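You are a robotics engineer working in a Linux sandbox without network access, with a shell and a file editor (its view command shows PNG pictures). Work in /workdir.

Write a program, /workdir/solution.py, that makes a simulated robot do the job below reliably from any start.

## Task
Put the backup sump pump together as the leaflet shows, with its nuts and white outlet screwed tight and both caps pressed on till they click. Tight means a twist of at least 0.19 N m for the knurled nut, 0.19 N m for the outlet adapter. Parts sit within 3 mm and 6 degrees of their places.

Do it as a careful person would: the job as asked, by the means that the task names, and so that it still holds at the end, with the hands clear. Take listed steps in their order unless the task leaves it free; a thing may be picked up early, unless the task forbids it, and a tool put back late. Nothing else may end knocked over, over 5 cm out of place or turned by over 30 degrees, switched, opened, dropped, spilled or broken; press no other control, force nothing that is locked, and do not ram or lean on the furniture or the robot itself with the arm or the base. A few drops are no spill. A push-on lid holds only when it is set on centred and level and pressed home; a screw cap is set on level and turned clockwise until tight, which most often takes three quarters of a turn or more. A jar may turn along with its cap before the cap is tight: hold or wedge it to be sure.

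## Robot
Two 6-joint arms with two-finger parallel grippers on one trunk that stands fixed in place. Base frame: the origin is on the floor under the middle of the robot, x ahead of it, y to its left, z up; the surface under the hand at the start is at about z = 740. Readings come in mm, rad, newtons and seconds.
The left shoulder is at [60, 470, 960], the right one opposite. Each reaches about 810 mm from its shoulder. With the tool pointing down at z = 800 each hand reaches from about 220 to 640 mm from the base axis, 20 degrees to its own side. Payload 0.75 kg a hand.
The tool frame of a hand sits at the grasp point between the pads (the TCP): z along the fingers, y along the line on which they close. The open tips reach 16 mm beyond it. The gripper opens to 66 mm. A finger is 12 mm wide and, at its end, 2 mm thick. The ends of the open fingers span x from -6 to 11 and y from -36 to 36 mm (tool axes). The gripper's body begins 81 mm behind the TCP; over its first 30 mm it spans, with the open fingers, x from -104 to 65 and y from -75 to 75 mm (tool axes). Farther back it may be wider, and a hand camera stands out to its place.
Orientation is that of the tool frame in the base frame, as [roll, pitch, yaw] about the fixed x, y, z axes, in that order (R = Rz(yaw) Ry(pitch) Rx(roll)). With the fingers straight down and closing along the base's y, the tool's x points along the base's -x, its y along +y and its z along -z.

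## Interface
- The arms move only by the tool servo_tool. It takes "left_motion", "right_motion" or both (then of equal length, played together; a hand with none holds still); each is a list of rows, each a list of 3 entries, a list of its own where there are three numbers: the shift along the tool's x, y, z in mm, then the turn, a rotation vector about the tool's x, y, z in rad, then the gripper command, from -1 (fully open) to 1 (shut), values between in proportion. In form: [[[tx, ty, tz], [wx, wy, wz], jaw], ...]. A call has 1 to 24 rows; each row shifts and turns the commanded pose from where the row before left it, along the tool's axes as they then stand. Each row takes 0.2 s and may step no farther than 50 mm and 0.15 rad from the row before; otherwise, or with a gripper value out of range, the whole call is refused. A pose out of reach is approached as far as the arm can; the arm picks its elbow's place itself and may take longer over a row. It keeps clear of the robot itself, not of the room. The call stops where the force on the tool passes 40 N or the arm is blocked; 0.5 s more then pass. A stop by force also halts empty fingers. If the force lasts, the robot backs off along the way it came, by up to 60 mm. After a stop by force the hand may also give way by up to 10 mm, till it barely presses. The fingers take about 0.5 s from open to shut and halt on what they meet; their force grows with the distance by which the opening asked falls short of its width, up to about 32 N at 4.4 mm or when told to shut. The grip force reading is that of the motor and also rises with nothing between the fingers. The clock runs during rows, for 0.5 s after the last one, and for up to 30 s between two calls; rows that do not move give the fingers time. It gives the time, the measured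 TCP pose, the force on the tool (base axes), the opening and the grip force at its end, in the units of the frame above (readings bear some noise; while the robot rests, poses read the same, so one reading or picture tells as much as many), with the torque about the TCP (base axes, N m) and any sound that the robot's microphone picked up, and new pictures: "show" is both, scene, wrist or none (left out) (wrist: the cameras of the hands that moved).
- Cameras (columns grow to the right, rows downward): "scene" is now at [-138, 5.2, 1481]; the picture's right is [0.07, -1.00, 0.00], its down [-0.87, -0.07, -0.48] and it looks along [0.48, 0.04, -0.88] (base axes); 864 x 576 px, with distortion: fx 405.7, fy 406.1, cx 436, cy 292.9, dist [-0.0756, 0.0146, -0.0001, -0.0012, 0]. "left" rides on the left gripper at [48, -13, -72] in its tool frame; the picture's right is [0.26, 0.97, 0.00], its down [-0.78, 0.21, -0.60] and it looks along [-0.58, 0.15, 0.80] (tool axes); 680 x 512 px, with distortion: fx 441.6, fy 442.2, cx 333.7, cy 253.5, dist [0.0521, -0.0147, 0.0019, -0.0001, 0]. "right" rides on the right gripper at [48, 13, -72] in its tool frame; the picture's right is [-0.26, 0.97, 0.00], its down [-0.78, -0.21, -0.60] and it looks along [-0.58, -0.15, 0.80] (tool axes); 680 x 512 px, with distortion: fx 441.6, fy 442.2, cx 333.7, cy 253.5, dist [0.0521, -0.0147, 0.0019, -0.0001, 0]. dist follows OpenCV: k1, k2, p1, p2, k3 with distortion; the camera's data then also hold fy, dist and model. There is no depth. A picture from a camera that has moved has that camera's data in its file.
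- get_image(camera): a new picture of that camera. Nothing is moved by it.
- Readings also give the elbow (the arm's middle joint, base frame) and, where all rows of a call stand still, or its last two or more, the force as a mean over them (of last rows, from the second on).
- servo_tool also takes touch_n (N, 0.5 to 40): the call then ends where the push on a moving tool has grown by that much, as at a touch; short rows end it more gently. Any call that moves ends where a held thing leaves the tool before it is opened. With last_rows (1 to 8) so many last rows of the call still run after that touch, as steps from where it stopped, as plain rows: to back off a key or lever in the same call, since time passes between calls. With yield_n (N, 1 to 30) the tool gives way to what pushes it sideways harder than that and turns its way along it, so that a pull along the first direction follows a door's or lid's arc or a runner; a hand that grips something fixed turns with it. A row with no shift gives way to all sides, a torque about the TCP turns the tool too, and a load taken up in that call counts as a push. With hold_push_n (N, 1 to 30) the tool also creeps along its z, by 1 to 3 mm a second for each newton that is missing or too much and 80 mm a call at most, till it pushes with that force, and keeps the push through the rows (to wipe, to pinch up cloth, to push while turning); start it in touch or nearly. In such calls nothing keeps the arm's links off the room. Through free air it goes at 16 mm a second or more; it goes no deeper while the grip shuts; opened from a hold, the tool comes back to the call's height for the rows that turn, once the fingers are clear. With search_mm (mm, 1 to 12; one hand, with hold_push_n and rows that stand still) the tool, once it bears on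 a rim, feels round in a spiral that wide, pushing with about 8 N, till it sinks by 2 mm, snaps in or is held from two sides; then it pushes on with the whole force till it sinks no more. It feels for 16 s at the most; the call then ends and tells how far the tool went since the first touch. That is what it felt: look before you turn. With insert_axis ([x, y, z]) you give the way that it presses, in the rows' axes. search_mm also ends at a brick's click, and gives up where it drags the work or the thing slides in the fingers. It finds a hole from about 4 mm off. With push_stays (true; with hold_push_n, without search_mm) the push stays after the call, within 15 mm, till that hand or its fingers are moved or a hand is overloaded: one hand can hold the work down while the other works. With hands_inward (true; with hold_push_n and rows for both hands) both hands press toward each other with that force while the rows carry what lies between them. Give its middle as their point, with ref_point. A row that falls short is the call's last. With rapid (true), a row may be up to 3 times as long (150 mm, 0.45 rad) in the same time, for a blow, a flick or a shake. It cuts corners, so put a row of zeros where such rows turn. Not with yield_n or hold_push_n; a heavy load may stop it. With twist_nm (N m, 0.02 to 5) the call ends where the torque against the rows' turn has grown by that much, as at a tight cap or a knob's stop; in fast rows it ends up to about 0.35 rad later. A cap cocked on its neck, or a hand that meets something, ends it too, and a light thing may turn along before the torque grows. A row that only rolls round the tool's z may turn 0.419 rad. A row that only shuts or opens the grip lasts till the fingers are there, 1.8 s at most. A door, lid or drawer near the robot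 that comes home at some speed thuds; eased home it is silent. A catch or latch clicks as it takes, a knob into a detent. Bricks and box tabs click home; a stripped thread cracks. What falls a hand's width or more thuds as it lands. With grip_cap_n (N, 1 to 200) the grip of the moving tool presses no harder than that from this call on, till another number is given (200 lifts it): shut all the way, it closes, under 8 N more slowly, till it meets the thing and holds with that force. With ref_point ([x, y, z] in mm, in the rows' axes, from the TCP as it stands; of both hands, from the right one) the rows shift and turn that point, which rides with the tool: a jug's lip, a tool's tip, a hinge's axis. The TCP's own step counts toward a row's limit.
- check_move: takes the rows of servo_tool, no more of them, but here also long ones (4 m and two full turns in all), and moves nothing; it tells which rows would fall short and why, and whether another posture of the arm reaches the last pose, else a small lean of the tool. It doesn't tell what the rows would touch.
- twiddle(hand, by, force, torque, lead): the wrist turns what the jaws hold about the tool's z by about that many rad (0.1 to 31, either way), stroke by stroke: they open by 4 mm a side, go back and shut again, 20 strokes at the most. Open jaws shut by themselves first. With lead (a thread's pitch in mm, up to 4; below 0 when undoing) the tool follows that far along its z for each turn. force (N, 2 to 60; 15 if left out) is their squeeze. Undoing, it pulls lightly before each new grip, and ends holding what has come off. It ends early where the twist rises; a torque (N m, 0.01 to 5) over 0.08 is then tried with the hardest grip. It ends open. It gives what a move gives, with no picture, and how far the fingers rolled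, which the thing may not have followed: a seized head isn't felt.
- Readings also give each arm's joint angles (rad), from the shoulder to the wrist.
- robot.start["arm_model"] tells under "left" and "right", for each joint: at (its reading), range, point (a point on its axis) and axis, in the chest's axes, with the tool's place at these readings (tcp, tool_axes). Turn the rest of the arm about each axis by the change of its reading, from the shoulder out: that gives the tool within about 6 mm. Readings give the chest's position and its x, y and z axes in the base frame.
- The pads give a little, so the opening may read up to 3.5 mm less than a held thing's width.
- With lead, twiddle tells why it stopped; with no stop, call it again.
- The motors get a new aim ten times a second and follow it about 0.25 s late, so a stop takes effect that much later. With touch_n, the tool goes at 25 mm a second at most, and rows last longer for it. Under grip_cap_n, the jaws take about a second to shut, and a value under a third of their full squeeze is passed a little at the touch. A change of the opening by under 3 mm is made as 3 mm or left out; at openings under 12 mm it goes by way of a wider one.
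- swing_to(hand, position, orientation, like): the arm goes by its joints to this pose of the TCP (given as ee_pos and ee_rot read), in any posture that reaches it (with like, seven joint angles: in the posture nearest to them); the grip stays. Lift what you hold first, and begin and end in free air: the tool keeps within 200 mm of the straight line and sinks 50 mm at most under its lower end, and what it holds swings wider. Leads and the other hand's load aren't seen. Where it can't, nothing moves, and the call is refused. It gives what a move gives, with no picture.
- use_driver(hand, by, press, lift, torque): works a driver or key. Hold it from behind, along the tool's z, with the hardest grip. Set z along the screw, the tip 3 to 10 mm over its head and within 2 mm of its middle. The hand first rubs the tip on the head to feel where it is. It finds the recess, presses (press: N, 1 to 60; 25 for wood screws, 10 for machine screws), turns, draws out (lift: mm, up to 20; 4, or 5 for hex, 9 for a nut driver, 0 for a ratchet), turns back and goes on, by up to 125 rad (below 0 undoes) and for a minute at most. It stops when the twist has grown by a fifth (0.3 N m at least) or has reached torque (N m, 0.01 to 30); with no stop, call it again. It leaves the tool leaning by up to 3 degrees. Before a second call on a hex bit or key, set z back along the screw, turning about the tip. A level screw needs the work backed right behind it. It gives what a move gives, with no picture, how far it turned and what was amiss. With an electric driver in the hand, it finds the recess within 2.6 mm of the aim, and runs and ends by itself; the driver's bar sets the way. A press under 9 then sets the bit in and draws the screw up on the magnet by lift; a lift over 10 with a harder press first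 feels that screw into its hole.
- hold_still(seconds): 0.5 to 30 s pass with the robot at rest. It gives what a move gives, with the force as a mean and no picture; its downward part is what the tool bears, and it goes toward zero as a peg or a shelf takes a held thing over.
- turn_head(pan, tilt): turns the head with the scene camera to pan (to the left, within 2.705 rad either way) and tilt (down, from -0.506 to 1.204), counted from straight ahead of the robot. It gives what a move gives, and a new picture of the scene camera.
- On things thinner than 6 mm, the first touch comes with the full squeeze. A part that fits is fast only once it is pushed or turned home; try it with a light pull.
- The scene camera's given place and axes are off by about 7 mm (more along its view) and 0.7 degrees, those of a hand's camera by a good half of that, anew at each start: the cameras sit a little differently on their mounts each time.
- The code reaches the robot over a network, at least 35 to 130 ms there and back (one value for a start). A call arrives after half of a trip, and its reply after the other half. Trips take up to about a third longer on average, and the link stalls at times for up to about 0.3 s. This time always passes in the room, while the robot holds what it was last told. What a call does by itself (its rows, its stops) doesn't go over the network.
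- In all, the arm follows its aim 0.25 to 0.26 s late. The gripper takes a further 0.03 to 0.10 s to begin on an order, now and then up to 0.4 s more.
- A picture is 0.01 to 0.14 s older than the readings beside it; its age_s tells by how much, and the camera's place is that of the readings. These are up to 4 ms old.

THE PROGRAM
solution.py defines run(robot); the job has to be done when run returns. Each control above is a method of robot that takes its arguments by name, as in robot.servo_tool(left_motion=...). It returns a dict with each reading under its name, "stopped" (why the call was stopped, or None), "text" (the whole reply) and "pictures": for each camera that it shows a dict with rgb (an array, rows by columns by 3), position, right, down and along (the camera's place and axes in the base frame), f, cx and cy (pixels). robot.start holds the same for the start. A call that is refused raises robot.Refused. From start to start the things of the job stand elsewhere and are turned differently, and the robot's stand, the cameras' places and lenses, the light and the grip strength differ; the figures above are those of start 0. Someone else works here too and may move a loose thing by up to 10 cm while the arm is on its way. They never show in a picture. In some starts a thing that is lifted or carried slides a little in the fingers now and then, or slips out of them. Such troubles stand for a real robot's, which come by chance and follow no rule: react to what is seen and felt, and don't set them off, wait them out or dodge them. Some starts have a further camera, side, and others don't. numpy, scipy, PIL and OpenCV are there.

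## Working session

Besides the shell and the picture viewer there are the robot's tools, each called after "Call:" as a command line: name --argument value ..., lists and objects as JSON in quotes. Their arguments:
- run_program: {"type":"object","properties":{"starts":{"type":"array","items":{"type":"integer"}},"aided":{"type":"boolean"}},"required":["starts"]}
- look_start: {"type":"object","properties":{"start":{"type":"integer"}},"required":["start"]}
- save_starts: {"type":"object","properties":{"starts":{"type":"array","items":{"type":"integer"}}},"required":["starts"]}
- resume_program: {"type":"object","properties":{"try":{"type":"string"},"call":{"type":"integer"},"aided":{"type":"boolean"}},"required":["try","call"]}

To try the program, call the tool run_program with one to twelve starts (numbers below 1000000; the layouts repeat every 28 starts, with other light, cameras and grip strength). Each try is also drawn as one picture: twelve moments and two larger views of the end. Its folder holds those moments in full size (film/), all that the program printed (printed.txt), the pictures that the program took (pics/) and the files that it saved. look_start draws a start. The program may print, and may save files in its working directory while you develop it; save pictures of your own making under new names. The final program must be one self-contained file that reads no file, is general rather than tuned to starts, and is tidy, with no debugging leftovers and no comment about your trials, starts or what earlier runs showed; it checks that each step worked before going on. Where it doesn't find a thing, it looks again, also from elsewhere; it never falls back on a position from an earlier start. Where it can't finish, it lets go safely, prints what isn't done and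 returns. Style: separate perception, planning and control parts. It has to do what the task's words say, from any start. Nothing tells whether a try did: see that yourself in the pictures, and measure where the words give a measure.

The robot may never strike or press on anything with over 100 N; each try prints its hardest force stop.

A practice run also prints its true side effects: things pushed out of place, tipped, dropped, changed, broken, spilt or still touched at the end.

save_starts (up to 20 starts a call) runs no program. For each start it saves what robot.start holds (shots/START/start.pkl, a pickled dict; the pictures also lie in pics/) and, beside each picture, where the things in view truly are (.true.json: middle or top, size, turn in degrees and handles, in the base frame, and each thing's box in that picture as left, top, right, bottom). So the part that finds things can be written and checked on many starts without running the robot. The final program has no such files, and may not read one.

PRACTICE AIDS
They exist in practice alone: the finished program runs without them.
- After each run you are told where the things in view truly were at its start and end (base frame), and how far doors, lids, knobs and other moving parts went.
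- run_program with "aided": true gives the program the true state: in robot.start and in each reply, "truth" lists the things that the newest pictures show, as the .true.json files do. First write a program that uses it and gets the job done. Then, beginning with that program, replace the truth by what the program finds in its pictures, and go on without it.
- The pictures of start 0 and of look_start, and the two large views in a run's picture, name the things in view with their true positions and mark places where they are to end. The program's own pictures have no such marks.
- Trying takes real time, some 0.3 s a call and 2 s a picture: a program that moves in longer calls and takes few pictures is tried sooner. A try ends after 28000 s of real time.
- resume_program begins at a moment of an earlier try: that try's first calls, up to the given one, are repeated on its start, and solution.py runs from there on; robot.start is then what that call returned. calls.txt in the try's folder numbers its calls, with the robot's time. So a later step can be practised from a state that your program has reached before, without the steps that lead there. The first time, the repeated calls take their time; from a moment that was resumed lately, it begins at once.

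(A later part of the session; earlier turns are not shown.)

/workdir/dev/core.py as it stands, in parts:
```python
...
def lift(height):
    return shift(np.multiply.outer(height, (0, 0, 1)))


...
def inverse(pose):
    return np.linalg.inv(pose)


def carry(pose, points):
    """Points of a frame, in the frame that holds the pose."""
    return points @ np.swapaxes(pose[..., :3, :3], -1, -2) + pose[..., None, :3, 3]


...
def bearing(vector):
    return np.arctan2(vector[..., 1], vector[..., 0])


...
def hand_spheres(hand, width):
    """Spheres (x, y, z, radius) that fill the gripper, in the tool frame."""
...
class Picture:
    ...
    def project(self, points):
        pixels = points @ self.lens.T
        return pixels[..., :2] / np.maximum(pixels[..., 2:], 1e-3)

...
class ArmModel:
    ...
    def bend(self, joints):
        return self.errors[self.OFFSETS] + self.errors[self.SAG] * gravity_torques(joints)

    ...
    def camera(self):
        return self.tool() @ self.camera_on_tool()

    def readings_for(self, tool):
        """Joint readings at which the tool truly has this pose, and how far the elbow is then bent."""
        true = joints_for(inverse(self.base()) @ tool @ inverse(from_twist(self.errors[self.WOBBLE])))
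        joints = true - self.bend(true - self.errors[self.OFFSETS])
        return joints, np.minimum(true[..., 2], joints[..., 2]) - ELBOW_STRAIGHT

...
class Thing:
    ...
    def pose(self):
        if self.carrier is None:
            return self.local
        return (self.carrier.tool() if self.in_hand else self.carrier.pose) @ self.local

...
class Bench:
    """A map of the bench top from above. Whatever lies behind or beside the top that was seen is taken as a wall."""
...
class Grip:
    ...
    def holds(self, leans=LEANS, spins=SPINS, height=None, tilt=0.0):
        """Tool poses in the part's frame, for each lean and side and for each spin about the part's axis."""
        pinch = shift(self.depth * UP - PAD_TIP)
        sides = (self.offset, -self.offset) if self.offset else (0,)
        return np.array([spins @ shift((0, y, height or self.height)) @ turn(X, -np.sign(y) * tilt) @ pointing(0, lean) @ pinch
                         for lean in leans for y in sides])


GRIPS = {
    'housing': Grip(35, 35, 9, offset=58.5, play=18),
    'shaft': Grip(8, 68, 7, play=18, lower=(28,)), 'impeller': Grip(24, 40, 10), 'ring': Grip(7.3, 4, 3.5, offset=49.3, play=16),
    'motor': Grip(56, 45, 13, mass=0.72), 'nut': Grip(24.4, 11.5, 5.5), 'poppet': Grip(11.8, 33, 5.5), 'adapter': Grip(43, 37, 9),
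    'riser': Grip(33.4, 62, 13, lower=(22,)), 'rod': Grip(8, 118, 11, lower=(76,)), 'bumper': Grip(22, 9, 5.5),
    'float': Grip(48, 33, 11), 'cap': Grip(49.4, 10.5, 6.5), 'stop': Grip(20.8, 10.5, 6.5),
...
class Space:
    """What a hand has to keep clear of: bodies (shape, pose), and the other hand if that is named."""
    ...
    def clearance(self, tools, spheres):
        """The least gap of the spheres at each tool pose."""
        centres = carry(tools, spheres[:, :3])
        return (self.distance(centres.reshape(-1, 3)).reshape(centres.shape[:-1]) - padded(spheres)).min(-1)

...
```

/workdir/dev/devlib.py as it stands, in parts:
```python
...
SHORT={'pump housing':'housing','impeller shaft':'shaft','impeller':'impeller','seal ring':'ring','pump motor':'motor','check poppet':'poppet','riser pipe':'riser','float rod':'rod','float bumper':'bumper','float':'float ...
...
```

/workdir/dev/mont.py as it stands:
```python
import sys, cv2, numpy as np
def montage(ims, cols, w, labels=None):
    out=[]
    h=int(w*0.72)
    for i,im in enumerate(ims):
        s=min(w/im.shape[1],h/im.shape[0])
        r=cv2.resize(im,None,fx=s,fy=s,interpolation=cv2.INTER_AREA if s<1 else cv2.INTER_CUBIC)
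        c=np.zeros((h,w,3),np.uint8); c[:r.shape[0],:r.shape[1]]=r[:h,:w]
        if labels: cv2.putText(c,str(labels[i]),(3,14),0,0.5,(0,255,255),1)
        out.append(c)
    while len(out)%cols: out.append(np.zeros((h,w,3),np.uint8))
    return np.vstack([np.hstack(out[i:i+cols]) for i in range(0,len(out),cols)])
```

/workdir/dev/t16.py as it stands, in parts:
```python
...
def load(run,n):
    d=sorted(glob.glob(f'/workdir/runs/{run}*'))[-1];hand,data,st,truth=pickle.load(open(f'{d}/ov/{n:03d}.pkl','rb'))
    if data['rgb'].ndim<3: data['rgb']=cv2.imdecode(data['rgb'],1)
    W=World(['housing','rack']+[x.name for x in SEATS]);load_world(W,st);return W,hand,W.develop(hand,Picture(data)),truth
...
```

```bash
cd /workdir/dev; cat devlib.py y1.py build.py ed.py t16.py t30.py; ls; ls /workdir /workdir/runs 2>/dev/null | head -80
```

```text
"""Development helpers, put in front of a dev script."""
import sys,pickle,time,os,json,re; sys.path.insert(0,'/workdir/dev')
from dog import guard
from lay import things as true_things
np.set_printoptions(precision=1,suppress=True,linewidth=200,legacy='1.25')
SHORT={'pump housing':'housing','impeller shaft':'shaft','impeller':'impeller','seal ring':'ring','pump motor':'motor','check poppet':'poppet','riser pipe':'riser','float rod':'rod','float bumper':'bumper','float':'float','knurled nut':'nut','terminal cap':'cap','outlet adapter':'adapter','float stop':'stop'}
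DEV={'n':0,'log':None,'w':None,'t0':time.time()}
def note(*a):
    if DEV['log'] is None: DEV['log']=open('log.txt','w')
    w=DEV['w'];c=w.rig.reply.get('clock',0) if w else 0
    print('%6.1f'%c,*(['[real %d]'%(time.time()-DEV['t0'])] if str(a[0]).startswith(('==','CHECK')) else []),*[round(x,2) if isinstance(x,float) else x for x in a],file=DEV['log'],flush=True)
def true_pose(t):
    n=SHORT[t['name']];off={'housing':(6,0),'motor':(0,10.2)}.get(n,(0,0));M=shift(t['centre'])@turn(Z,np.radians(t['yaw']))@shift((-off[0],-off[1],-SHAPES[n].height/2))
    if t['tilt']==0: M[2,3]=t['foot_top_z'][0]
    return M
def hear(r):
    for l in r['text'].split('\n'):
        if re.search('sound|click|thud|crack|heard',l): note('  HEARD',l[:150])
def snap(w,hand,pic,seen,regained=()):
    DEV['n']+=1;os.makedirs('ov',exist_ok=True)
    im=np.ascontiguousarray((255*(pic.rgb[...,::-1]/255.)**.75).astype(np.uint8));sc=w.world.scene(hand);kn=w.world.known()
    for k,(sh,M) in enumerate(sc):
        if M[2,3]<-50: continue
        try: uv=visible_edges(pic,sh,M,[])[1]
        except Exception: continue
        for p in uv[::2]: cv2.circle(im,tuple(np.rint(p*4).astype(int)),3,(0,255,0) if kn[k] in seen else (255,255,0) if kn[k] in regained else (0,0,255),-1,cv2.LINE_AA,2)
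    cv2.putText(im,'%d %s %.0f'%(DEV['n'],hand,w.rig.reply['clock']),(5,22),0,.7,(0,255,255),2)
    cv2.imwrite('ov/%03d.jpg'%DEV['n'],im)
    if regained: note('  REGAINED',*[t.name for t in regained])
    note('    pic',DEV['n'],hand,'seen',*[t.name for t in seen],'| miss',*[f'{t.name}{t.misses}' for t in kn if t.misses])
def tell(w,*names):
    T=w.rig.reply.get('truth') or []
    H=[t for t in T if t['name']=='pump housing'];B=inverse(true_pose(H[0])) if H else np.eye(4)
    for t in T:
        if SHORT.get(t['name']) in names and (not H or norm((B@true_pose(t))[:2,3])<140): note('   TRUE',t['name'],'in housing' if H else 'base',(B@true_pose(t))[:3,3],'foot',t['foot_top_z'],'tilt',t['tilt'],'yaw',t['yaw'])
def layout_of(robot):
    c=[t['centre'] for t in robot.start['truth']]
    return max(range(28),key=lambda s:sum(t['centre'] in c for t in true_things(s)))
def dump_world(W):
    idx=lambda c: None if c is None else c.hand if isinstance(c,ArmModel) else W.things.index(c)
    return dict(cov=W.covariance.copy(),arms={h:{k:v for k,v in a.__dict__.items() if k!='window'} for h,a in W.arms.items()},
                things=[dict({k:v for k,v in t.__dict__.items() if k not in('shape','carrier')},carrier=idx(t.carrier),haunt=t.haunt and (idx(t.haunt[0]),t.haunt[1])) for t in W.things])
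def load_world(W,d):
    W.covariance=d['cov'].copy()
    for h,a in W.arms.items(): a.__dict__.update(d['arms'][h]);a.errors=a.errors.copy()
    for t,e in zip(W.things,d['things']):
        t.__dict__.update(e);c=e['carrier'];t.carrier=None if c is None else W.arms[c] if isinstance(c,str) else W.things[c];t.haunt=t.haunt and (W.things[t.haunt[0]],t.haunt[1])
def mark(w,hand,pic):
    os.makedirs('ov',exist_ok=True)
    pickle.dump((hand,dict(pic.data,rgb=cv2.imencode('.png',np.ascontiguousarray(pic.data['rgb']))[1]),dump_world(w.world),w.rig.reply.get('truth')),open('ov/%03d.pkl'%(DEV['n']+1),'wb'))
def key_of(r): return '%.1f_%.0f_%.0f'%(r['clock'],r['left_ee_pos'][1]*10,r['right_ee_pos'][1]*10)
def checkpoint(w,label,**extra):
    """Takes a hold_still call as a point to resume from."""
    w.rig.read(w.rig.robot.hold_still(seconds=0.5));os.makedirs('/workdir/dev/ck',exist_ok=True)
    plain={k:v for k,v in w.__dict__.items() if isinstance(v,(int,float,str,np.ndarray,tuple,set))}
    pickle.dump(dict(world=dump_world(w.world),bench=w.bench.__dict__,drives={h:d.__dict__ for h,d in w.rig.drives.items()},plain=plain,extra=extra,parts={k:w.world.things.index(t) for k,t in w.parts.items()},
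                     windows={h:dict(a.window.data) for h,a in w.arms.items()},calls=w.rig.robot.count()+DEV.get('calls',0)),open('/workdir/dev/ck/%s.pkl'%key_of(w.rig.reply),'wb'))
    note('CHECKPOINT',label,'call',w.rig.robot.count()+DEV.get('calls',0),key_of(w.rig.reply))
def restore(w,key):
    key=min((f[:-4] for f in os.listdir('/workdir/dev/ck')),key=lambda k:norm((np.array(k.split('_'),float)-np.array(key.split('_'),float))*(100,1,1)))
    d=pickle.load(open('/workdir/dev/ck/%s.pkl'%key,'rb'));load_world(w.world,d['world']);w.bench.__dict__.update(d['bench']);w.__dict__.update(d['plain']);DEV['calls']=d['calls']
    w.parts={k:w.world.things[i] for k,i in d['parts'].items()}
    for h in SIDE:
        w.rig.drives[h].__dict__.update(d['drives'][h]);a=w.arms[h];a.window=Picture(d['windows'][h]);a.window.hide_fingers(a.mount,OPEN)
    return d['extra']
def begin(robot,cls=None):
    w=DEV['w']=(cls or Job)(robot)
    if robot.start['clock']>0: return w,restore(w,key_of(robot.start))
    w.persist(w.survey);checkpoint(w,'survey');return w,{}
def compare(w,s):
    T=[t for t in true_things(s) if t['name'] in SHORT]
    for th in w.world.known():
        if th.name!='rack': M=min((true_pose(t) for t in T if SHORT[t['name']]==th.name),key=lambda M:norm(M[:3,3]-th.place));note('  est-true',th.name,th.place-M[:3,3],'' if th.shape.round else np.degrees(wrap(bearing(th.pose[:3,0])-bearing(M[:3,0]))))

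def say(w,r,hand):
    note('  reply',r['stopped'],'|',' / '.join(l for l in r['text'].split('\n') if not l.startswith(('left_','right_','chest','clock','head'))),'F',r[hand+'_ft_force'],'M',r[hand+'_moment'],'w',r[hand+'_gripper_width'],'q',np.degrees(w.arms[hand].joints))
def drive_log(r):
    with open('drive.pkl','ab') as f: pickle.dump(r,f)
def run(robot):
    robot=guard(robot,idle=400,total=4200)
    w,extra=begin(robot);steps=w.steps()
    first=extra.get('i',0)
    try:
        for i in range(first,len(steps)):
            s=steps[i];w.persist(*s);checkpoint(w,s[0].__name__+' '+(SEATS[s[1]].name if s[1:] else ''),i=i+1)
    except DeadEnd as e: note('GIVEN UP',e);print('given up',e)
    w.withdraw()
    note('== end')
"""python build.py [devscript|-]: joins src/*.py. With a dev script, that and devlib are appended to ../solution.py; '-' writes the final file."""
import sys,glob,re
txt=''.join(open(f).read() for f in sorted(glob.glob('/workdir/dev/src/*.py')))
open('/workdir/dev/core.py','w').write(txt+'\n\ndef note(*a): pass\ndef snap(*a): pass\ndef mark(*a): pass\ndef tell(*a): pass\ndef hear(*a): pass\ndef drive_log(*a): pass\n')
if len(sys.argv)>1:
    if sys.argv[1]=='-': txt=''.join(l for l in txt.splitlines(True) if not re.match(r'\s*(note|snap|tell|mark)\(',l) and not l.rstrip().endswith('# dev'))
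    else: txt+='\n\n'+open('/workdir/dev/devlib.py').read()+'\n\n'+open(sys.argv[1]).read()
    open('/workdir/solution.py','w').write(txt)
def sub(f,a,b,n=1):
    f='/workdir/dev/src/'+f if not f.startswith('/') else f
    import glob; f=glob.glob(f+'*')[0]
    s=open(f).read(); assert s.count(a)==n,(f,a,s.count(a)); open(f,'w').write(s.replace(a,b))
def span(f,a,b,new):
    import glob; f=glob.glob('/workdir/dev/src/'+f+'*')[0]
    s=open(f).read(); i=s.index(a); j=s.index(b,i) if b else len(s); open(f,'w').write(s[:i]+new+s[j:])
# calibrate a part's model: free fit (no height prior) against the housing in the saved pictures
from vis import *
import core,glob
exec(open('devlib.py').read().split('def dump_world')[1].split('def mark')[0].join(['def dump_world','']))
def load(run,n):
    d=sorted(glob.glob(f'/workdir/runs/{run}*'))[-1];hand,data,st,truth=pickle.load(open(f'{d}/ov/{n:03d}.pkl','rb'))
    if data['rgb'].ndim<3: data['rgb']=cv2.imdecode(data['rgb'],1)
    W=World(['housing','rack']+[x.name for x in SEATS]);load_world(W,st);return W,hand,W.develop(hand,Picture(data)),truth
if __name__=='__main__':
  for r,h in ((12.3,17),(12.0,17),(11.8,17),(12.0,16.5)):
    SHAPES['nut']=lathe('mirror', (3, 0), (8, 0), (8, 3.9), (r, 3.9), (r, h), 'steel', (3, h), 'dark', (3, 0));o=[]
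    for n in (1,4,8,12,16):
        W,hand,pic,T=load('022',n);nut=W.things[6];z=77.7-(n-1)*0.3
        W.put(nut,W['housing'].pose@shift((0,64,z)),spread_of(.3,4,.003,.01),W['housing']);W.observe(hand,pic);o.append(nut.local[:3,3]-(0,64,z))
    print(r,h,*o)
from t16 import *
import time
core.note=lambda *a: print(*a)
for run,n,name in (('040_start4',192,'rod'),):
    W,hand,pic,T=load(run,n);th=W[name];l0=th.local.copy();t=time.time()
    print(W.regain(hand,pic,th),time.time()-t, to_twist(inverse(PADS)@th.local@inverse(l0)@PADS)*(1,1,1,57,57,57))
    im=np.ascontiguousarray(pic.rgb[...,::-1])
    for p in visible_edges(pic,th.shape,inverse(W.arms[hand].camera())@th.pose,[])[1]: cv2.circle(im,tuple(np.rint(p).astype(int)),1,(0,255,0),-1)
    cv2.imwrite('/workdir/view/a.png',im)
__pycache__
arm0.py
ba.py
ba2.pkl
ba2.py
build.py
cams_008_start3.pkl
ck
core.py
devlib.py
dog.py
e1.py
e2.py
ed.py
errm.py
fitfinger.py
geo.py
kin.py
lay.py
ld.py
lg
maps.py
mont.py
mounts.pkl
old
ov.py
posed.pkl
posed.py
shapes.py
src
t1.py
t10.py
t11.py
t12.py
t13.py
t14.py
t15.py
t16.py
t17.py
t18.py
t19.py
t2.py
t20.py
t21.py
t22.py
t23.py
t24.py
t25.py
t26.py
t27.py
t28.py
t29.py
t3.py
t30.py
t31.py
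t32.py
t33.py
t34.py
t4.py
t5.py
t6.py
t7.py
t8.py
t9.py
tones.pkl
topv.py
vis.py
x1.py
x2.py
x3.py
x4.py
x5.py
x6.py
x7.py
x8.py
y1.py
y2.py
y3.py
y4.py
y5.py
/workdir:
dev
pics
runs
shots
solution.py
start0
view

/workdir/runs:
003_start2
004_start2
005_start0
006_start0
007_start0
008_start18
008_start3
008_start9
009_start0
010_start20
010_start26
011_start0
011_start20
011_start22
012_start18
012_start22
013_start18
013_start3
014_start18
015_start1
015_start11
015_start12
015_start14
015_start16
015_start22
015_start24
015_start26
015_start27
015_start4
015_start6
015_start8
016_start3
016_start9
017_start3
018_start3
019_start3
020_start3
021_start3
022_start3
023_start0
024_start20
024_start21
025_start21
026_start21
027_start21
028_start21
029_start21
030_start21
031_start21
032_start0
032_start3
033_start0
034_start0
035_start0
036_start3
037_start3
038_start0
039_start3
040_start10
040_start22
040_start4
040_start6
041_start101
041_start102
041_start103
041_start104
041_start105
041_start106
041_start107
041_start108
```

```bash
cd /workdir/dev; grep -l "not in the hand\|thud" ../runs/*/log.txt 2>/dev/null; grep -H "not in the hand\|thud" ../runs/*/log.txt | cut -c1-170; cat lg; cat t18.py; cat dog.py; nproc; free -g | head -2; df -h /workdir | tail -1
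```

```text
../runs/019_start3/log.txt
../runs/040_start22/log.txt
../runs/040_start6/log.txt
../runs/041_start102/log.txt
../runs/043_start6/log.txt
../runs/019_start3/log.txt: 331.4 SETBACK the nut is not in the hand
../runs/040_start22/log.txt:1206.3   HEARD heard: thud
../runs/040_start6/log.txt: 136.6 SETBACK the nut is not in the hand
../runs/040_start6/log.txt:1071.5   HEARD heard: thud, thud, thud
../runs/040_start6/log.txt:1393.7 SETBACK the rod is not in the hand
../runs/041_start102/log.txt: 423.3 GIVEN UP the impeller is not in the hand
../runs/043_start6/log.txt: 729.7 SETBACK the nut is not in the hand
#!/bin/bash
# lg [run] : log without the per-fit lines
d=$(ls -d /workdir/runs/${1:-}* | tail -1); grep -v -E '^ *[0-9.]* {7,}' $d/log.txt | cut -c1-${W:-230}
"""Offline walk through the plans of all layouts."""
from vis import *
import core,maps
def world_of(s):
    w=World(['housing','rack']+[t.name for t in SEATS]);T=[t for t in true_things(s) if t['name'] in SHORT];used=set()
    for t in T:
        th=next(x for x in w.things if x.name==SHORT[t['name']] and not x.known);w.put(th,true_pose(t),np.eye(6))
    sh=w['shaft'].place;w.put(w['rack'],shift((sh[0],sh[1]-60,740))@turn(Z,np.pi/2),np.eye(6))
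    for k,th in enumerate(w.things):
        if not th.known: w.put(th,shift((sh[0]+60,330+40*(k%3),740)),np.eye(6));print('   (made up',th.name,')')
    for h,a in w.arms.items(): a.joints=a.readings_for(shift((250,370*SIDE[h],1040))@pointing(-.5*SIDE[h],0))[0]
    b=Bench();x,y=b.points[...,0],b.points[...,1];b.views+=1;b.votes+=(x>sh[0]-340)&(x<sh[0]+195)&(y>-520)&(y<680);b.update(w)
    return w,b
if __name__=='__main__':
  ims=[]
  for s in [int(a) for a in sys.argv[2:]] or range(28):
    w,b=world_of(s);H=w['housing'];t0=time.time();log='';P0=H.place.copy();moved=[]
    for k in range(20):
        tugs,blockers=plan_drag(w,b)
        if not tugs: break
        if blockers:
            leg=plan_clearing(w,b,blockers[0],tugs);log+=' [%s %s %.1f]'%(blockers[0].name,leg.hand,leg.cost)
            if np.isinf(leg.cost): break
            moved.append((blockers[0].place.copy(),leg.site[:3,3]));w.put(blockers[0],leg.site,np.eye(6));continue
        hand,u,pose=tugs[0];hold=plan_tug(Space(w,b),hand,u);log+=' '+hand[0]+('%d'%np.degrees(bearing(u))) +('!' if hold is None else '')
        w.put(H,pose,np.eye(6))
    print(s,P0[:2].round(),'->',H.place[:2].round(),log,'%.1fs'%(time.time()-t0))
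    def ex(im):
        for x,y,i,o,lo,hi in H.shape.solids: cv2.circle(im,maps.px(spot(H.pose,(x,y,0))),max(2,int(o*maps.S)),(200,0,200),1,cv2.LINE_AA)
        for a,c in moved: cv2.arrowedLine(im,maps.px(a),maps.px(c),(200,0,200),1,cv2.LINE_AA)
    ims.append(maps.draw(s,ex))
    if sys.argv[1]=='all':
        out='    ';t0=time.time()
        for seat,th in zip(SEATS,w.things[2:]):
            site=w[seat.base].pose@shift(seat.place);out+=' '+seat.name[:3]+':'
            for k in range(4):
                leg=plan_route(Space(w,b),th,site@lift(seat.release),seat.entry+25-seat.release)
                hi=leg.cost>21 and find_hindrance(w,b,th,site@lift(seat.release),seat.entry+25-seat.release,leg.cost)
                if hi:
                    out+="{%s %.0f}"%(hi.name,leg.cost)
                    if hi.name=="rod": S=w["rack"].pose@shift(SPARE_HOLE.place);l=plan_route(Space(w,b),hi,S,43);out+="{%s%.0f}"%(l.to,l.cost);w.put(hi,S,np.eye(6),w["rack"]);continue
                if np.isinf(leg.cost): out+='INF!!';break
                out+='%s%d%s'%(leg.hand[0],np.degrees(np.pi-tilt_of(leg.hold)),{'goal':'=','bench':'>','hand':'H'}[leg.to])
                if leg.to!='bench': out+='%.0f'%leg.cost;break
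                w.put(th,leg.site,np.eye(6))
            w.put(th,site,np.eye(6),w[seat.base])
            if seat.pitch:
                c,h,holds=plan_stroke(Space(w,b,[th]),th.name,site@lift(2));out+='(%s)'%('NONE!!' if h is None else '%s%d/%d'%(h[0],5*len(holds)-5,np.degrees(np.pi-tilt_of(holds[0]))))
        print(out,'%.0fs'%(time.time()-t0))
  while len(ims)%3: ims.append(ims[0]*0)
  cv2.imwrite('/workdir/view/a.png',np.vstack([np.hstack(ims[i:i+3]) for i in range(0,len(ims),3)]))
"""Development watchdog: ends a try that computes too long between two calls, or lasts too long in all."""
import threading, time, os, sys, traceback, signal
def guard(robot, idle=120, total=2400):
    state={'t':time.time(),'t0':time.time(),'busy':False,'n':0}
    main=threading.current_thread().ident
    class Proxy:
        def count(s): return state['n']
        def __getattr__(s,n):
            a=getattr(robot,n)
            if n in('start','Refused'): return a
            def f(*x,**k):
                state['busy']=True; state['n']+=1
                try: return a(*x,**k)
                finally: state['t']=time.time(); state['busy']=False
            return f
    def watch():
        while True:
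            threading.Event().wait(2)
            now=time.time()
            if (not state['busy'] and now-state['t']>idle) or now-state['t0']>total:
                print('WATCHDOG',now-state['t'],now-state['t0'])
                print(''.join(traceback.format_stack(sys._current_frames()[main]))); sys.stdout.flush()
                os._exit(3)
    threading.Thread(target=watch,daemon=True).start()
    return Proxy()
2
               total        used        free      shared  buff/cache   available
Mem:               3           0           3           0           0           3
/dev/vda        252G  7.2G   74G   9% /
```

```bash
cd /workdir/dev; W=170 ./lg 043_start6 | grep -n "not in the hand" ; grep -v "^ *[0-9.]* \{8\}" ../runs/043_start6/log.txt | awk '/===== nut/{c++} c>=1' | grep -v "stroke\|settle" | grep -B12 -A25 "not in the hand" | cut -c1-190 | head -70
```

```text
414: 729.7 SETBACK the nut is not in the hand
 714.3    TRUE pump motor in housing [-0.7 -1.  52. ] foot [792.0, 865.0] tilt 0 yaw 92.0
 714.3    TRUE knurled nut in housing [ 0.2 63.2 72. ] foot [812.0, 829.0] tilt 0 yaw -122.0
 714.3    TRUE knurled nut in housing [-56.1 -31.9  72. ] foot [812.0, 829.0] tilt 0 yaw 140.0
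 716.9 [real 663] CHECKPOINT fit nut call 307 716.9_691_-3843
 716.9 [real 663] ===== nut
 716.9 leg nut left goal 1.37 goal [0.1 inf] lean 19.0
 720.4     pic 127 left seen nut poppet rod riser rack bumper float | miss
 722.3     pic 128 left seen nut stop poppet rod rack bumper float | miss
 724.0     pic 129 left seen nut stop rod rack bumper float | miss
 726.9   shut nut 23.8 27.6
 728.9   stop stopped in row 6 (left hand): the held thing left the tool; the commanded pose is now the measured one F [4.2, -8.3, -0.3] M [0.11, 0.17, -0.01]
 729.7   anchor None [ 0.  -0.   0.1 -0.1 -0.2  0.1] F [6.5, -10.2, -0.1] M [0.17, 0.04, 0.04]
 729.7 SETBACK the nut is not in the hand
 732.3 search ['nut'] left 74.28 [320.2  96.2 937.5]
 733.3   anchor None [ 0.   0.1  0.1 -0.  -0.   0. ] F [6.5, -11.4, 0.5] M [0.19, 0.0, 0.01]
 739.6     pic 130 left seen motor stop nut poppet rod riser rack housing bumper float adapter | miss
 739.6 search ['nut'] left 23.64 [409.  156.9 904.2]
 747.0     pic 131 left seen motor stop poppet nut riser rack nut housing bumper float adapter | miss
 747.0 search ['nut'] left 7.8 [449.6 185.6 940.7]
 752.6       ? nut [ 402.8 -108.7  740. ] q0.55 c0.68 s0 n33 sh1.00 b0.96
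 752.6       ? nut [ 401.5 -108.5  740. ] q0.51 c0.67 s0 n33 sh1.00 b0.97
 752.6       ? nut [ 401.6 -108.3  740. ] q0.51 c0.66 s0 n33 sh1.00 b0.95
 752.6     pic 132 left seen motor stop nut riser nut housing bumper float adapter | miss
 752.6 search ['nut'] left 4.5 [ 439.2  449.4 1054.7]
 759.0       ? nut [762.1 331.4 740. ] q0.42 c0.51 s0 n28 sh1.00 b0.56
 759.0       ? nut [764.1 330.1 740. ] q0.42 c0.51 s0 n28 sh1.00 b0.56
 759.0       ? nut [764.1 330.1 740. ] q0.42 c0.51 s0 n28 sh1.00 b0.56
 759.0     pic 133 left seen cap housing | miss
 759.0 search ['nut'] left 3.59 [501.2  -8.9 904.2]
 766.7       ? nut [ 567.6 -498.1  740. ] q0.36 c0.54 s0 n21 sh1.00 b0.57
 766.7       ? nut [ 560.1 -487.5  740. ] q0.36 c0.52 s0 n21 sh1.00 b0.57
 766.7       ? nut [ 560.1 -486.5  740. ] q0.36 c0.52 s0 n21 sh1.00 b0.57
 766.7     pic 134 left seen poppet rod riser rack float adapter | miss
 766.7 search ['nut'] left 3.38 [563.4 707.2 904.2]
 777.9       ? nut [821.7 358.3 740. ] q0.54 c0.56 s0 n23 sh1.00 b0.45
 777.9       ? nut [826.8 351.  740. ] q0.54 c0.56 s0 n23 sh1.00 b0.45
 777.9       ? nut [827.1 351.  740. ] q0.54 c0.56 s0 n23 sh1.00 b0.45
 777.9     pic 135 left seen | miss
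```

```bash
cd /workdir/dev; for r in 043_start22 043_start10 043_start6 043_start4; do echo == $r; W=200 ./lg $r | grep -B3 -A3 "  stop " | grep -v "pic \|TRUE" | cut -c1-200 | head -50; done
```

```text
== 043_start22
 327.1   settle [-0.7  0.6 -0.5]
 328.3   shut shaft 6.7 32.5
 329.6   stop stopped in row 4 (right hand): the force on the tool passed its limit at 40 N (the readings are from after the F [3.0, 2.2, -1.0] M [0.04, 0.17, -0.08]
 330.3   anchor None [ 0.   0.1 -0.1 -0.1  0.1  0.2] F [-2.3, 0.1, -0.5] M [0.07, 0.11, -0.03]
 330.3   in hand [-0.5 -0.3 -0.1 -0.2 -1.6  1.1]
 330.3   meeting 4.74 (array([367. ,  -4.6, 954.7]), 18.08567236525289, 29.999999999999964)
 331.6   anchor None [ 0.   0.  -0.1 -0.1  0.2  0.1] F [-1.6, -1.5, -1.4] M [0.03, 0.13, 0.0]
 332.8   stop stopped in row 4 (right hand): the force on the tool passed its limit at 40 N (the readings are from after the F [-1.1, -0.7, -0.6] M [-0.03, 0.23, -0.12]
 333.6   anchor None [ 0.   0.  -0.  -0.3 -0.   0.5] F [-0.8, -0.8, -0.9] M [0.04, 0.13, -0.01]
 333.6 SETBACK the right arm was stopped on its way
 334.9   stop stopped in row 3 (right hand): the force on the tool passed its limit at 40 N (the readings are from after the F [4.1, 1.9, -2.2] M [-0.03, 0.29, -0.13]
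 335.7   anchor None [ 0.   0.3 -0.7  1.3  0.6 -1.6] F [-2.5, -2.6, -0.7] M [0.03, -0.08, 0.08]
 335.7 search [] left 79.33 [630.  143.  904.2]
 336.6   anchor None [ 0.  -0.   0.1 -0.3 -0.1  0.3] F [2.2, 2.8, -1.4] M [-0.04, 0.26, -0.11]
 337.9   stop stopped in row 4 (right hand): the force on the tool passed its limit at 40 N (the readings are from after the F [-11.9, -7.6, 3.9] M [-0.15, 0.2, -0.14]
 338.6   anchor None [-0.   0.1 -0.1  0.1  0.1 -0.1] F [-2.5, -2.3, 0.4] M [-0.13, 0.1, 0.02]
 338.6 SETBACK the right arm was stopped on its way
 340.4 search [] left 79.33 [630.  143.  904.2]
--
1706.6   settle [-3.9 -1.  -7.1]
1707.7   settle [-2.1 -0.3 -3.2]
1708.4   settle [-1.7 -0.  -1.2]
1710.5   stop stopped in row 3 (right hand): the arm was blocked (hand on something outside); the commanded pose is now the  F [0.3, -0.1, -0.3] M [0.06, -0.05, -0.04]
1711.3   anchor None [-0.   0.  -0.  -0.1  0.   0.1] F [4.1, 1.0, -1.8] M [-0.03, 0.06, -0.07]
1711.3   REGAINED rod
--
1719.0   settle [-2.1 -4.3 -8.6]
1720.4   settle [-0.1 -1.  -3.7]
1721.2   settle [-2.6  1.1 -3.8]
1723.1   stop stopped in row 3 (right hand): the arm was blocked (hand on something outside); the commanded pose is now the  F [-0.5, -0.3, -0.6] M [0.14, -0.24, 0.03]
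1723.9   anchor None [ 0.   0.   0.1  0.1  0.1 -0. ] F [10.0, 2.7, -5.4] M [0.01, -0.04, -0.04]
1723.9   lowered [-0.2 -1.4 16. ] tilt 0.69 [10.0, 2.7, -5.4]
--
1727.5   settle [-0.1  0.2  1.3]
1729.0   lowered [ 0.6  0.2 11.7] tilt 0.7 [-9.0, -2.9, 5.7]
1730.5   stop stopped in row 4 (right hand): the arm was blocked (hand on something outside); the commanded pose is now the  F [-1.4, -0.5, 0.0] M [0.02, -0.14, 0.07]
1731.2   anchor None [ 0.  -0.   0.1  0.1 -0.  -0. ] F [1.7, 0.2, -1.1] M [0.02, 0.14, -0.03]
1731.2   lowered [ 1.6 -2.4 13.2] tilt 1.66 [1.7, 0.2, -1.1]
--
1746.3   press 8.0 F [2.0, 0.8, 16.4] tip [ 695.7 -186.9  859.5] w 4.7 clicks 0
1747.4   press 12.0 F [0.8, 1.0, 22.9] tip [ 694.9 -184.   858.7] w 4.7 clicks 0
1748.6   press 16.0 F [4.2, 1.6, 23.6] tip [ 695.9 -183.2  851.8] w 4.2 clicks 0
1749.7   stop stopped in row 3 (right hand): the arm was blocked; the commanded pose is now the measured one F [1.1, -0.4, 1.4] M [-0.15, 0.03, 0.03]
1750.4   anchor None [-0. -0. -0. -0. -0.  0.] F [5.7, 1.2, -3.9] M [0.06, -0.08, -0.02]
1750.4   press 20.0 F [5.7, 1.2, -3.9] tip [ 696.1 -184.9  846. ] w 3.6 clicks 0
1751.6   REGAINED rod
== 043_start10
 365.5   settle [-0.2  0.6  0.4]
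 367.3   shut housing 36.6 33.5
 369.4   stop stopped in row 8 (right hand): the force on the tool passed its limit at 40 N (the readings are from after the F [1.4, 5.4, 8.0] M [-0.42, 0.4, -0.15]
 370.2   anchor None [ 0.  -0.1  0.1 -0.  -0.   0. ] F [3.0, 1.9, -1.0] M [0.21, -0.15, 0.08]
 372.3   tug right -123.65 gone [-18.2 -20.5   0. ] now [422.9  76.8 740.2] -81.52
== 043_start6
 175.9   settle [ 0.2  2.1 -1.9]
 176.7   settle [ 0.7  0.8 -0.2]
 178.2   shut housing 35.1 28.3
 180.4   stop stopped in row 8 (left hand): the force on the tool passed its limit at 40 N (the readings are from after the  F [-3.7, 3.4, 1.9] M [-0.27, -0.13, 0.05]
 181.2   anchor None [ 0. -0. -0.  0.  0. -0.] F [-0.7, 0.9, -0.4] M [-0.53, -0.58, 0.05]
 183.3   tug left 139.21 gone [-24.9  17.4   0. ] now [492.2  92.5 739.9] 96.8
--
 724.0   settle [-0.9 -1.1  0.8]
 725.4   settle [ 0.1 -0.9  1.4]
 726.9   shut nut 23.8 27.6
 728.9   stop stopped in row 6 (left hand): the held thing left the tool; the commanded pose is now the measured one F [4.2, -8.3, -0.3] M [0.11, 0.17, -0.01]
 729.7   anchor None [ 0.  -0.   0.1 -0.1 -0.2  0.1] F [6.5, -10.2, -0.1] M [0.17, 0.04, 0.04]
 729.7 SETBACK the nut is not in the hand
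 732.3 search ['nut'] left 74.28 [320.2  96.2 937.5]
== 043_start4
```

```bash
cd /workdir/dev; cat t24.py | head -30; cat ov.py; cat vis.py | head -30
```

```text
from core import *
import pickle,glob,sys
np.set_printoptions(precision=2,suppress=True,linewidth=220)
def recs(run):
    out=[];f=open(glob.glob('/workdir/runs/%s/drive.pkl'%run)[0],'rb')
    while True:
        try: out.append(pickle.load(f))
        except EOFError: return out
if __name__=='__main__':
    for r in sorted(glob.glob('/workdir/runs/04*/drive.pkl')): print(r,len(recs(r.split('/')[-2])),end='; ')
    print()
    R=recs(sys.argv[1]);hand=sys.argv[2];j=[int(c) for c in sys.argv[3]]
    for r in R:
        if r['hand']!=hand: continue
        d=np.degrees;T=gravity_torques(r['end'])
        print('%5.0f n%2d f%d s%d'%(r['reply']['clock'],len(r['path']),r['free'],r['still']),' | '.join('q%6.1f T%5.1f w%+d mv%6.2f dA%6.2f e-a%6.2f err%5.2f'%(d(r['end'][i]),T[i],r['way'][i],d(r['end'][i]-r['start'][i]),d(r['aim'][i]-r['aim0'][i]),d(r['end'][i]-r['aim'][i]),d(r['end'][i]-r['path'][-1][i])) for i in j))
"""python ov.py run n1 n2 ... [-w width] : montage of overlay pictures to view/a.png"""
import sys,glob,cv2
from mont import montage
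a=sys.argv[1:];w=None;cols=None
if '-w' in a: i=a.index('-w');w=int(a[i+1]);del a[i:i+2]
d=sorted(glob.glob(f'/workdir/runs/{a[0]}*'))[-1];ns=[]
for x in a[1:]:
    if '-' in x: p,q=x.split('-');ns+=range(int(p),int(q)+1)
    else: ns.append(int(x))
ims=[cv2.imread(f'{d}/ov/{n:03d}.jpg') for n in ns];ims=[i for i in ims if i is not None]
cols=1 if len(ims)==1 else 2 if len(ims)<=4 else 3 if len(ims)<=9 else 4
cv2.imwrite('/workdir/view/a.png',montage(ims,cols,w or (680 if cols<3 else 520 if cols==3 else 400)))
import pickle,json,sys,time
from core import *
from mont import montage
from lay import things as true_things
np.set_printoptions(precision=2,suppress=True,linewidth=200)
SHORT={'pump housing':'housing','impeller shaft':'shaft','impeller':'impeller','seal ring':'ring','pump motor':'motor','check poppet':'poppet','riser pipe':'riser','float rod':'rod','float bumper':'bumper','float':'float','knurled nut':'nut','terminal cap':'cap','outlet adapter':'adapter','float stop':'stop'}
def true_pose(t):
    n=SHORT[t['name']];off={'housing':(6,0),'motor':(0,10.2)}.get(n,(0,0));M=shift(t['centre'])@turn(Z,np.radians(t['yaw']))@shift((-off[0],-off[1],-SHAPES[n].height/2))
    if t['tilt']==0: M[2,3]=t['foot_top_z'][0]
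    return M
def rpose(r,h):
    M=shift(r[h+'_ee_pos']);M[:3,:3]=Rotation.from_euler('xyz',r[h+'_ee_rot']).as_matrix();return M
def views(run):
    L=pickle.load(open(f'/workdir/runs/{run}/log.pkl','rb'));out=[]
    for e in L[1:]:
        for h,p in e['r'].get('pictures',{}).items():
            if h in SIDE: out.append((h,joints_for(shift(-SHOULDER[h])@rpose(e['r'],h)),e['r'][h+'_gripper_width'],p))
    return out
def draw(pic,scene,scale=1,cols=None,gamma=0.75):
    im=cv2.resize((255*(pic.rgb[...,::-1]/255.)**gamma).astype(np.uint8),None,fx=scale,fy=scale,interpolation=cv2.INTER_CUBIC)
    for k,(sh,M) in enumerate(scene):
        _,uv,n,a,b=visible_edges(pic,sh,M,scene[:k]+scene[k+1:])
        for p in uv: cv2.circle(im,tuple(np.rint(((p+.5)*scale-.5)*4).astype(int)),4,cols[k] if cols else (0,255,0),-1,cv2.LINE_AA,2)
    return im
```

```bash
cd /workdir/dev; cp -r src old/src_0930; cat > t35.py <<'E'
from t16 import *
import glob
n=len(glob.glob('/workdir/runs/043_start10/ov/*.pkl'))
W,hand,pic,T=load('043_start10',n)
cap=W['cap'];print(cap.place,[t['centre'] for t in true_things(10) if 'cap' in t['name']],np.degrees(W.arms['left'].errors[:12]))
b=Bench();sp=Space(W,b)
g=GRIPS['cap'];L=np.radians([34,38,41,44.5,48,51,54,58,62]);H=g.holds(L)
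tools=cap.pose@H;j,bend=W.arms['left'].readings_for(tools);j2,b2=W.arms['left'].readings_for(lift(40)@tools)
cl=sp.clearance(tools,hand_spheres('left',g.opening))
for i,l in enumerate(L):
    for k in (22,23,0,1,2):
        kk=k
        print('%.0f'%np.degrees(l),k,np.degrees(bearing(tools[i,kk][:3,2])).round(),j[i,kk],'bend %.2f'%bend[i,kk],'up',j2[i,kk,4].round(2),'gap %.1f'%cl[i,kk])
E
python t35.py; W=200 ./lg 043_start10 | tail -32 | grep -v "pic "
```

```text
[795.39 426.5  740.08] [[781.0, 443.0, 750.0]] [-1.12  0.27 -0.63  0.15 -3.26 -1.15  0.   -0.   -0.01  0.03 -0.13  0.  ]
34 22 -30.0 [ 0.05  1.42  0.21 -0.35  1.09  0.67] bend 0.00 up 1.15 gap 4.3
34 23 -15.0 [ 0.    1.42  0.21 -0.17  1.01  0.32] bend 0.00 up 1.07 gap 4.3
34 0 -0.0 [-0.05  1.42  0.21  0.05  0.99 -0.06] bend 0.00 up 1.05 gap 4.4
34 1 15.0 [-0.09  1.42  0.21  0.25  1.04 -0.44] bend 0.00 up 1.1 gap 4.4
34 2 30.0 [-0.13  1.42  0.21  0.41  1.14 -0.77] bend 0.00 up 1.19 gap 4.5
38 22 -30.0 [ 0.06  1.43  0.21 -0.41  1.02  0.72] bend 0.00 up 1.08 gap 4.3
38 23 -15.0 [ 0.01  1.44  0.21 -0.2   0.93  0.35] bend 0.00 up 0.99 gap 4.3
38 0 -0.0 [-0.05  1.44  0.21  0.06  0.91 -0.07] bend 0.00 up 0.97 gap 4.4
38 1 15.0 [-0.1   1.44  0.21  0.3   0.96 -0.47] bend 0.00 up 1.02 gap 4.4
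38 2 30.0 [-0.15  1.43  0.21  0.48  1.08 -0.82] bend 0.00 up 1.14 gap 4.4
41 22 -30.0 [ 0.06  1.45  0.21 -0.46  0.98  0.76] bend 0.00 up 1.03 gap 4.3
41 23 -15.0 [ 0.01  1.45  0.21 -0.23  0.87  0.37] bend 0.00 up 0.93 gap 4.3
41 0 -0.0 [-0.05  1.39  0.33  0.07  0.78 -0.08] bend 0.12 up 0.81 gap 4.3
41 1 15.0 [-0.11  1.45  0.21  0.34  0.91 -0.51] bend 0.00 up 0.97 gap 4.4
41 2 30.0 [-0.15  1.45  0.21  0.53  1.04 -0.86] bend 0.00 up 1.1 gap 4.4
44 22 -30.0 [ 0.07  1.46  0.21 -0.52  0.92  0.81] bend 0.00 up 0.98 gap 4.3
44 23 -15.0 [ 0.01  1.32  0.5  -0.32  0.66  0.47] bend 0.29 up 0.7 gap 4.3
44 0 -0.0 [-0.05  1.29  0.57  0.1   0.58 -0.12] bend 0.36 up 0.63 gap 4.4
44 1 15.0 [-0.11  1.4   0.33  0.42  0.79 -0.59] bend 0.12 up 0.8 gap 4.4
44 2 30.0 [-0.16  1.46  0.21  0.6   1.   -0.91] bend 0.00 up 1.05 gap 4.4
48 22 -30.0 [ 0.08  1.48  0.21 -0.6   0.87  0.87] bend 0.00 up 0.88 gap 4.3
48 23 -15.0 [ 0.02  1.27  0.64 -0.44  0.52  0.59] bend 0.43 up 0.56 gap 4.4
48 0 -0.0 [-0.05  1.24  0.7   0.14  0.44 -0.16] bend 0.49 up 0.49 gap 4.4
48 1 15.0 [-0.12  1.31  0.54  0.56  0.63 -0.74] bend 0.33 up 0.66 gap 4.5
48 2 30.0 [-0.17  1.48  0.21  0.67  0.95 -0.97] bend 0.00 up 1.0 gap 4.5
51 22 -30.0 [ 0.09  1.39  0.41 -0.74  0.75  1.03] bend 0.20 up 0.77 gap 4.4
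51 23 -15.0 [ 0.02  1.24  0.73 -0.58  0.43  0.74] bend 0.52 up 0.47 gap 4.4
51 0 -0.0 [-0.05  1.22  0.77  0.21  0.34 -0.23] bend 0.57 up 0.38 gap 4.5
51 1 15.0 [-0.12  1.28  0.64  0.71  0.55 -0.89] bend 0.43 up 0.58 gap 4.5
51 2 30.0 [-0.18  1.49  0.21  0.74  0.92 -1.03] bend 0.00 up 0.97 gap 4.5
54 22 -30.0 [ 0.09  1.35  0.52 -0.89  0.68  1.18] bend 0.31 up 0.7 gap 4.5
54 23 -15.0 [ 0.02  1.22  0.79 -0.8   0.36  0.95] bend 0.58 up 0.39 gap 4.5
54 0 -0.0 [-0.05  1.2   0.84  0.33  0.24 -0.35] bend 0.63 up 0.29 gap 4.5
54 1 15.0 [-0.13  1.26  0.71  0.89  0.48 -1.07] bend 0.51 up 0.51 gap 4.6
54 2 30.0 [-0.19  1.5   0.21  0.82  0.89 -1.09] bend 0.00 up 0.94 gap 4.6
58 22 -30.0 [ 0.1   1.33  0.62 -1.09  0.63  1.39] bend 0.41 up 0.64 gap 2.4
58 23 -15.0 [ 0.03  1.21  0.86 -1.21  0.3   1.37] bend 0.65 up 0.32 gap 2.5
58 0 -0.0 [-0.05  1.19  0.9   0.93  0.14 -0.95] bend 0.69 up 0.17 gap 2.6
58 1 15.0 [-0.13  1.25  0.79  1.18  0.44 -1.37] bend 0.58 up 0.45 gap 2.6
58 2 30.0 [-0.2   1.5   0.26  0.95  0.84 -1.21] bend 0.05 up 0.82 gap 2.6
62 22 -30.0 [ 0.11  1.32  0.68 -1.3   0.61  1.6 ] bend 0.47 up 0.62 gap -5.3
62 23 -15.0 [ 0.03  1.21  0.91 -1.71  0.3   1.86] bend 0.70 up 0.3 gap -5.2
62 0 -0.0 [-0.05  1.19  0.95  2.38  0.15 -2.4 ] bend 0.74 up 0.13 gap -5.2
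62 1 15.0 [-0.14  1.24  0.84  1.5   0.43 -1.68] bend 0.63 up 0.43 gap -5.1
62 2 30.0 [-0.21  1.44  0.43  1.15  0.78 -1.43] bend 0.22 up 0.78 gap -5.1
1603.6 search [] left 27.09 [550.7 318.9 940.2]
1613.8 [real 1806] ===== cap
1613.8 leg cap left goal inf goal [0.2 1.3] lean 0.0
1613.8 leg cap left goal inf goal [0.2 1.3] lean 0.0
1613.8 SETBACK no way is found to bring the cap to its place
1616.1 search [] left 73.96 [601.  540.4 976. ]
1625.8 search [] left 26.82 [550.7 318.9 940.2]
1636.0 [real 1820] ===== cap
1636.0 leg cap left goal inf goal [0.2 1.3] lean 0.0
1636.0 leg cap left goal inf goal [0.2 1.3] lean 0.0
1636.0 SETBACK no way is found to bring the cap to its place
1638.3 search [] left 73.96 [601.  540.4 976. ]
1648.0 search [] left 26.51 [550.7 318.9 940.2]
1658.2 [real 1834] ===== cap
1658.2 leg cap left goal inf goal [0.2 1.3] lean 0.0
1658.2 leg cap left goal inf goal [0.2 1.3] lean 0.0
1658.2 SETBACK no way is found to bring the cap to its place
1660.5 search [] left 73.96 [601.  540.4 976. ]
1670.2 search [] left 26.61 [550.7 318.9 940.2]
1680.1 [real 1847] ===== cap
1680.1 leg cap left goal inf goal [0.2 1.3] lean 0.0
1680.1 leg cap left goal inf goal [0.2 1.3] lean 0.0
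1680.1 SETBACK no way is found to bring the cap to its place
1680.1 GIVEN UP no way is found to bring the cap to its place
1690.1 [real 1853] == end
```

```bash
cd /workdir/dev; W=170 ./lg 043_start6 | sed -n '414,520p' | grep -v "search\|anchor" | cut -c1-130 | head -70
```

```text
 729.7 SETBACK the nut is not in the hand
 739.6     pic 130 left seen motor stop nut poppet rod riser rack housing bumper float adapter | miss
 747.0     pic 131 left seen motor stop poppet nut riser rack nut housing bumper float adapter | miss
 752.6     pic 132 left seen motor stop nut riser nut housing bumper float adapter | miss
 759.0     pic 133 left seen cap housing | miss
 766.7     pic 134 left seen poppet rod riser rack float adapter | miss
 777.9     pic 135 left seen | miss
 786.1     pic 136 left seen motor stop nut rod riser rack housing float adapter | miss
 795.2     pic 137 left seen cap | miss
 811.0     pic 138 right seen poppet riser float | miss
 815.7     pic 139 right seen nut motor poppet rod riser rack nut housing bumper float adapter | miss
 815.7 [real 724] ===== nut
 815.7 leg nut left goal 1.74 goal [0.1 inf] lean 27.0
 832.8     pic 140 left seen rack riser float adapter | miss nut1
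 832.8 SETBACK the nut is not seen where it should be
 840.0     pic 141 left seen motor stop nut poppet rod riser rack housing bumper float adapter | miss
 847.3     pic 142 left seen motor stop poppet nut riser rack nut housing bumper float adapter | miss nut1
 847.3 [real 742] ===== nut
 847.3 leg nut left goal 2.06 goal [0.1 inf] lean 27.0
 856.4   REGAINED nut
 856.4     pic 143 left seen riser float adapter | miss
 858.3     pic 144 left seen riser float adapter | miss nut1
 858.3 SETBACK the nut is not seen where it should be
 866.9     pic 145 left seen nut motor stop nut poppet rod riser rack nut housing bumper float adapter | miss
 874.0     pic 146 left seen motor stop poppet nut riser rack nut housing bumper float adapter | miss nut1
 874.0 [real 758] ===== nut
 874.0 leg nut left goal 1.99 goal [0.1 inf] lean 27.0
 882.6   REGAINED nut
 882.6     pic 147 left seen riser float adapter | miss
 884.3     pic 148 left seen riser float adapter | miss nut1
 884.3 SETBACK the nut is not seen where it should be
 892.9     pic 149 left seen nut motor stop nut poppet rod riser rack nut housing bumper float adapter | miss
 900.2     pic 150 left seen motor stop poppet nut riser rack nut housing bumper float adapter | miss nut1
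 900.2 [real 774] ===== nut
 900.2 leg nut left goal 1.89 goal [0.1 inf] lean 27.0
 908.8   REGAINED nut
 908.8     pic 151 left seen riser float adapter | miss
 910.6     pic 152 left seen riser float adapter | miss nut1
 910.6 SETBACK the nut is not seen where it should be
 919.1     pic 153 left seen nut motor stop nut poppet rod riser rack housing bumper float adapter | miss
 926.3     pic 154 left seen motor stop poppet nut riser rack nut housing bumper float adapter | miss nut1
 926.3 [real 790] ===== nut
 926.3 leg nut left goal 2.03 goal [0.1 inf] lean 27.0
 934.9   REGAINED nut
 934.9     pic 155 left seen riser float adapter | miss
 936.7     pic 156 left seen riser float adapter | miss nut1
 936.7 SETBACK the nut is not seen where it should be
 936.7 GIVEN UP the nut is not seen where it should be
 950.5 [real 801] == end
```

```bash
cd /workdir/dev; cat > t36.py <<'E'
from t16 import *
# crops round a thing: python t36.py RUN name index pics...
run,name,idx=sys.argv[1],sys.argv[2],int(sys.argv[3]);ims=[]
for n in map(int,sys.argv[4:]):
    W,hand,pic,T=load(run,n);L=[t for t in W.things if t.name==name];th=L[idx] if idx>=0 else [t for t in L if t.carrier is None][0]
    if not th.known: th=last
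    last=th
    c=carry(inverse(W.arms[hand].camera())@th.pose,np.array([[0,0,th.shape.height/2]]))[0];p=pic.project(c);r=int(1.6*max(th.shape.radius,th.shape.height/2)*440/c[2])+12
    im=cv2.getRectSubPix((255*(pic.rgb[...,::-1]/255.)**.75).astype(np.uint8),(2*r,2*r),tuple(map(float,p)));ims.append(cv2.resize(im,(260,260),interpolation=cv2.INTER_CUBIC))
    print(n,th.place,[(t['centre'],t['tilt'],t['yaw']) for t in T if SHORT.get(t['name'])==name and t['centre'][2]<790])
cv2.imwrite('/workdir/view/a.png',montage(ims,min(5,len(ims)),260))
E
python t36.py 043_start6 nut -1 140 141 142 143 144
```

```text
140 [ 402.61 -106.45  740.  ] [([396.0, -111.0, 753.0], 90, 18.0)]
141 [ 402.62 -106.47  740.  ] [([396.0, -111.0, 753.0], 90, 18.0)]
142 [ 402.4  -109.53  740.05] [([396.0, -111.0, 753.0], 90, 18.0)]
143 [ 402.41 -109.53  740.05] [([396.0, -111.0, 753.0], 90, 18.0)]
144 [ 402.48 -109.33  740.06] [([396.0, -111.0, 753.0], 90, 18.0)]
```

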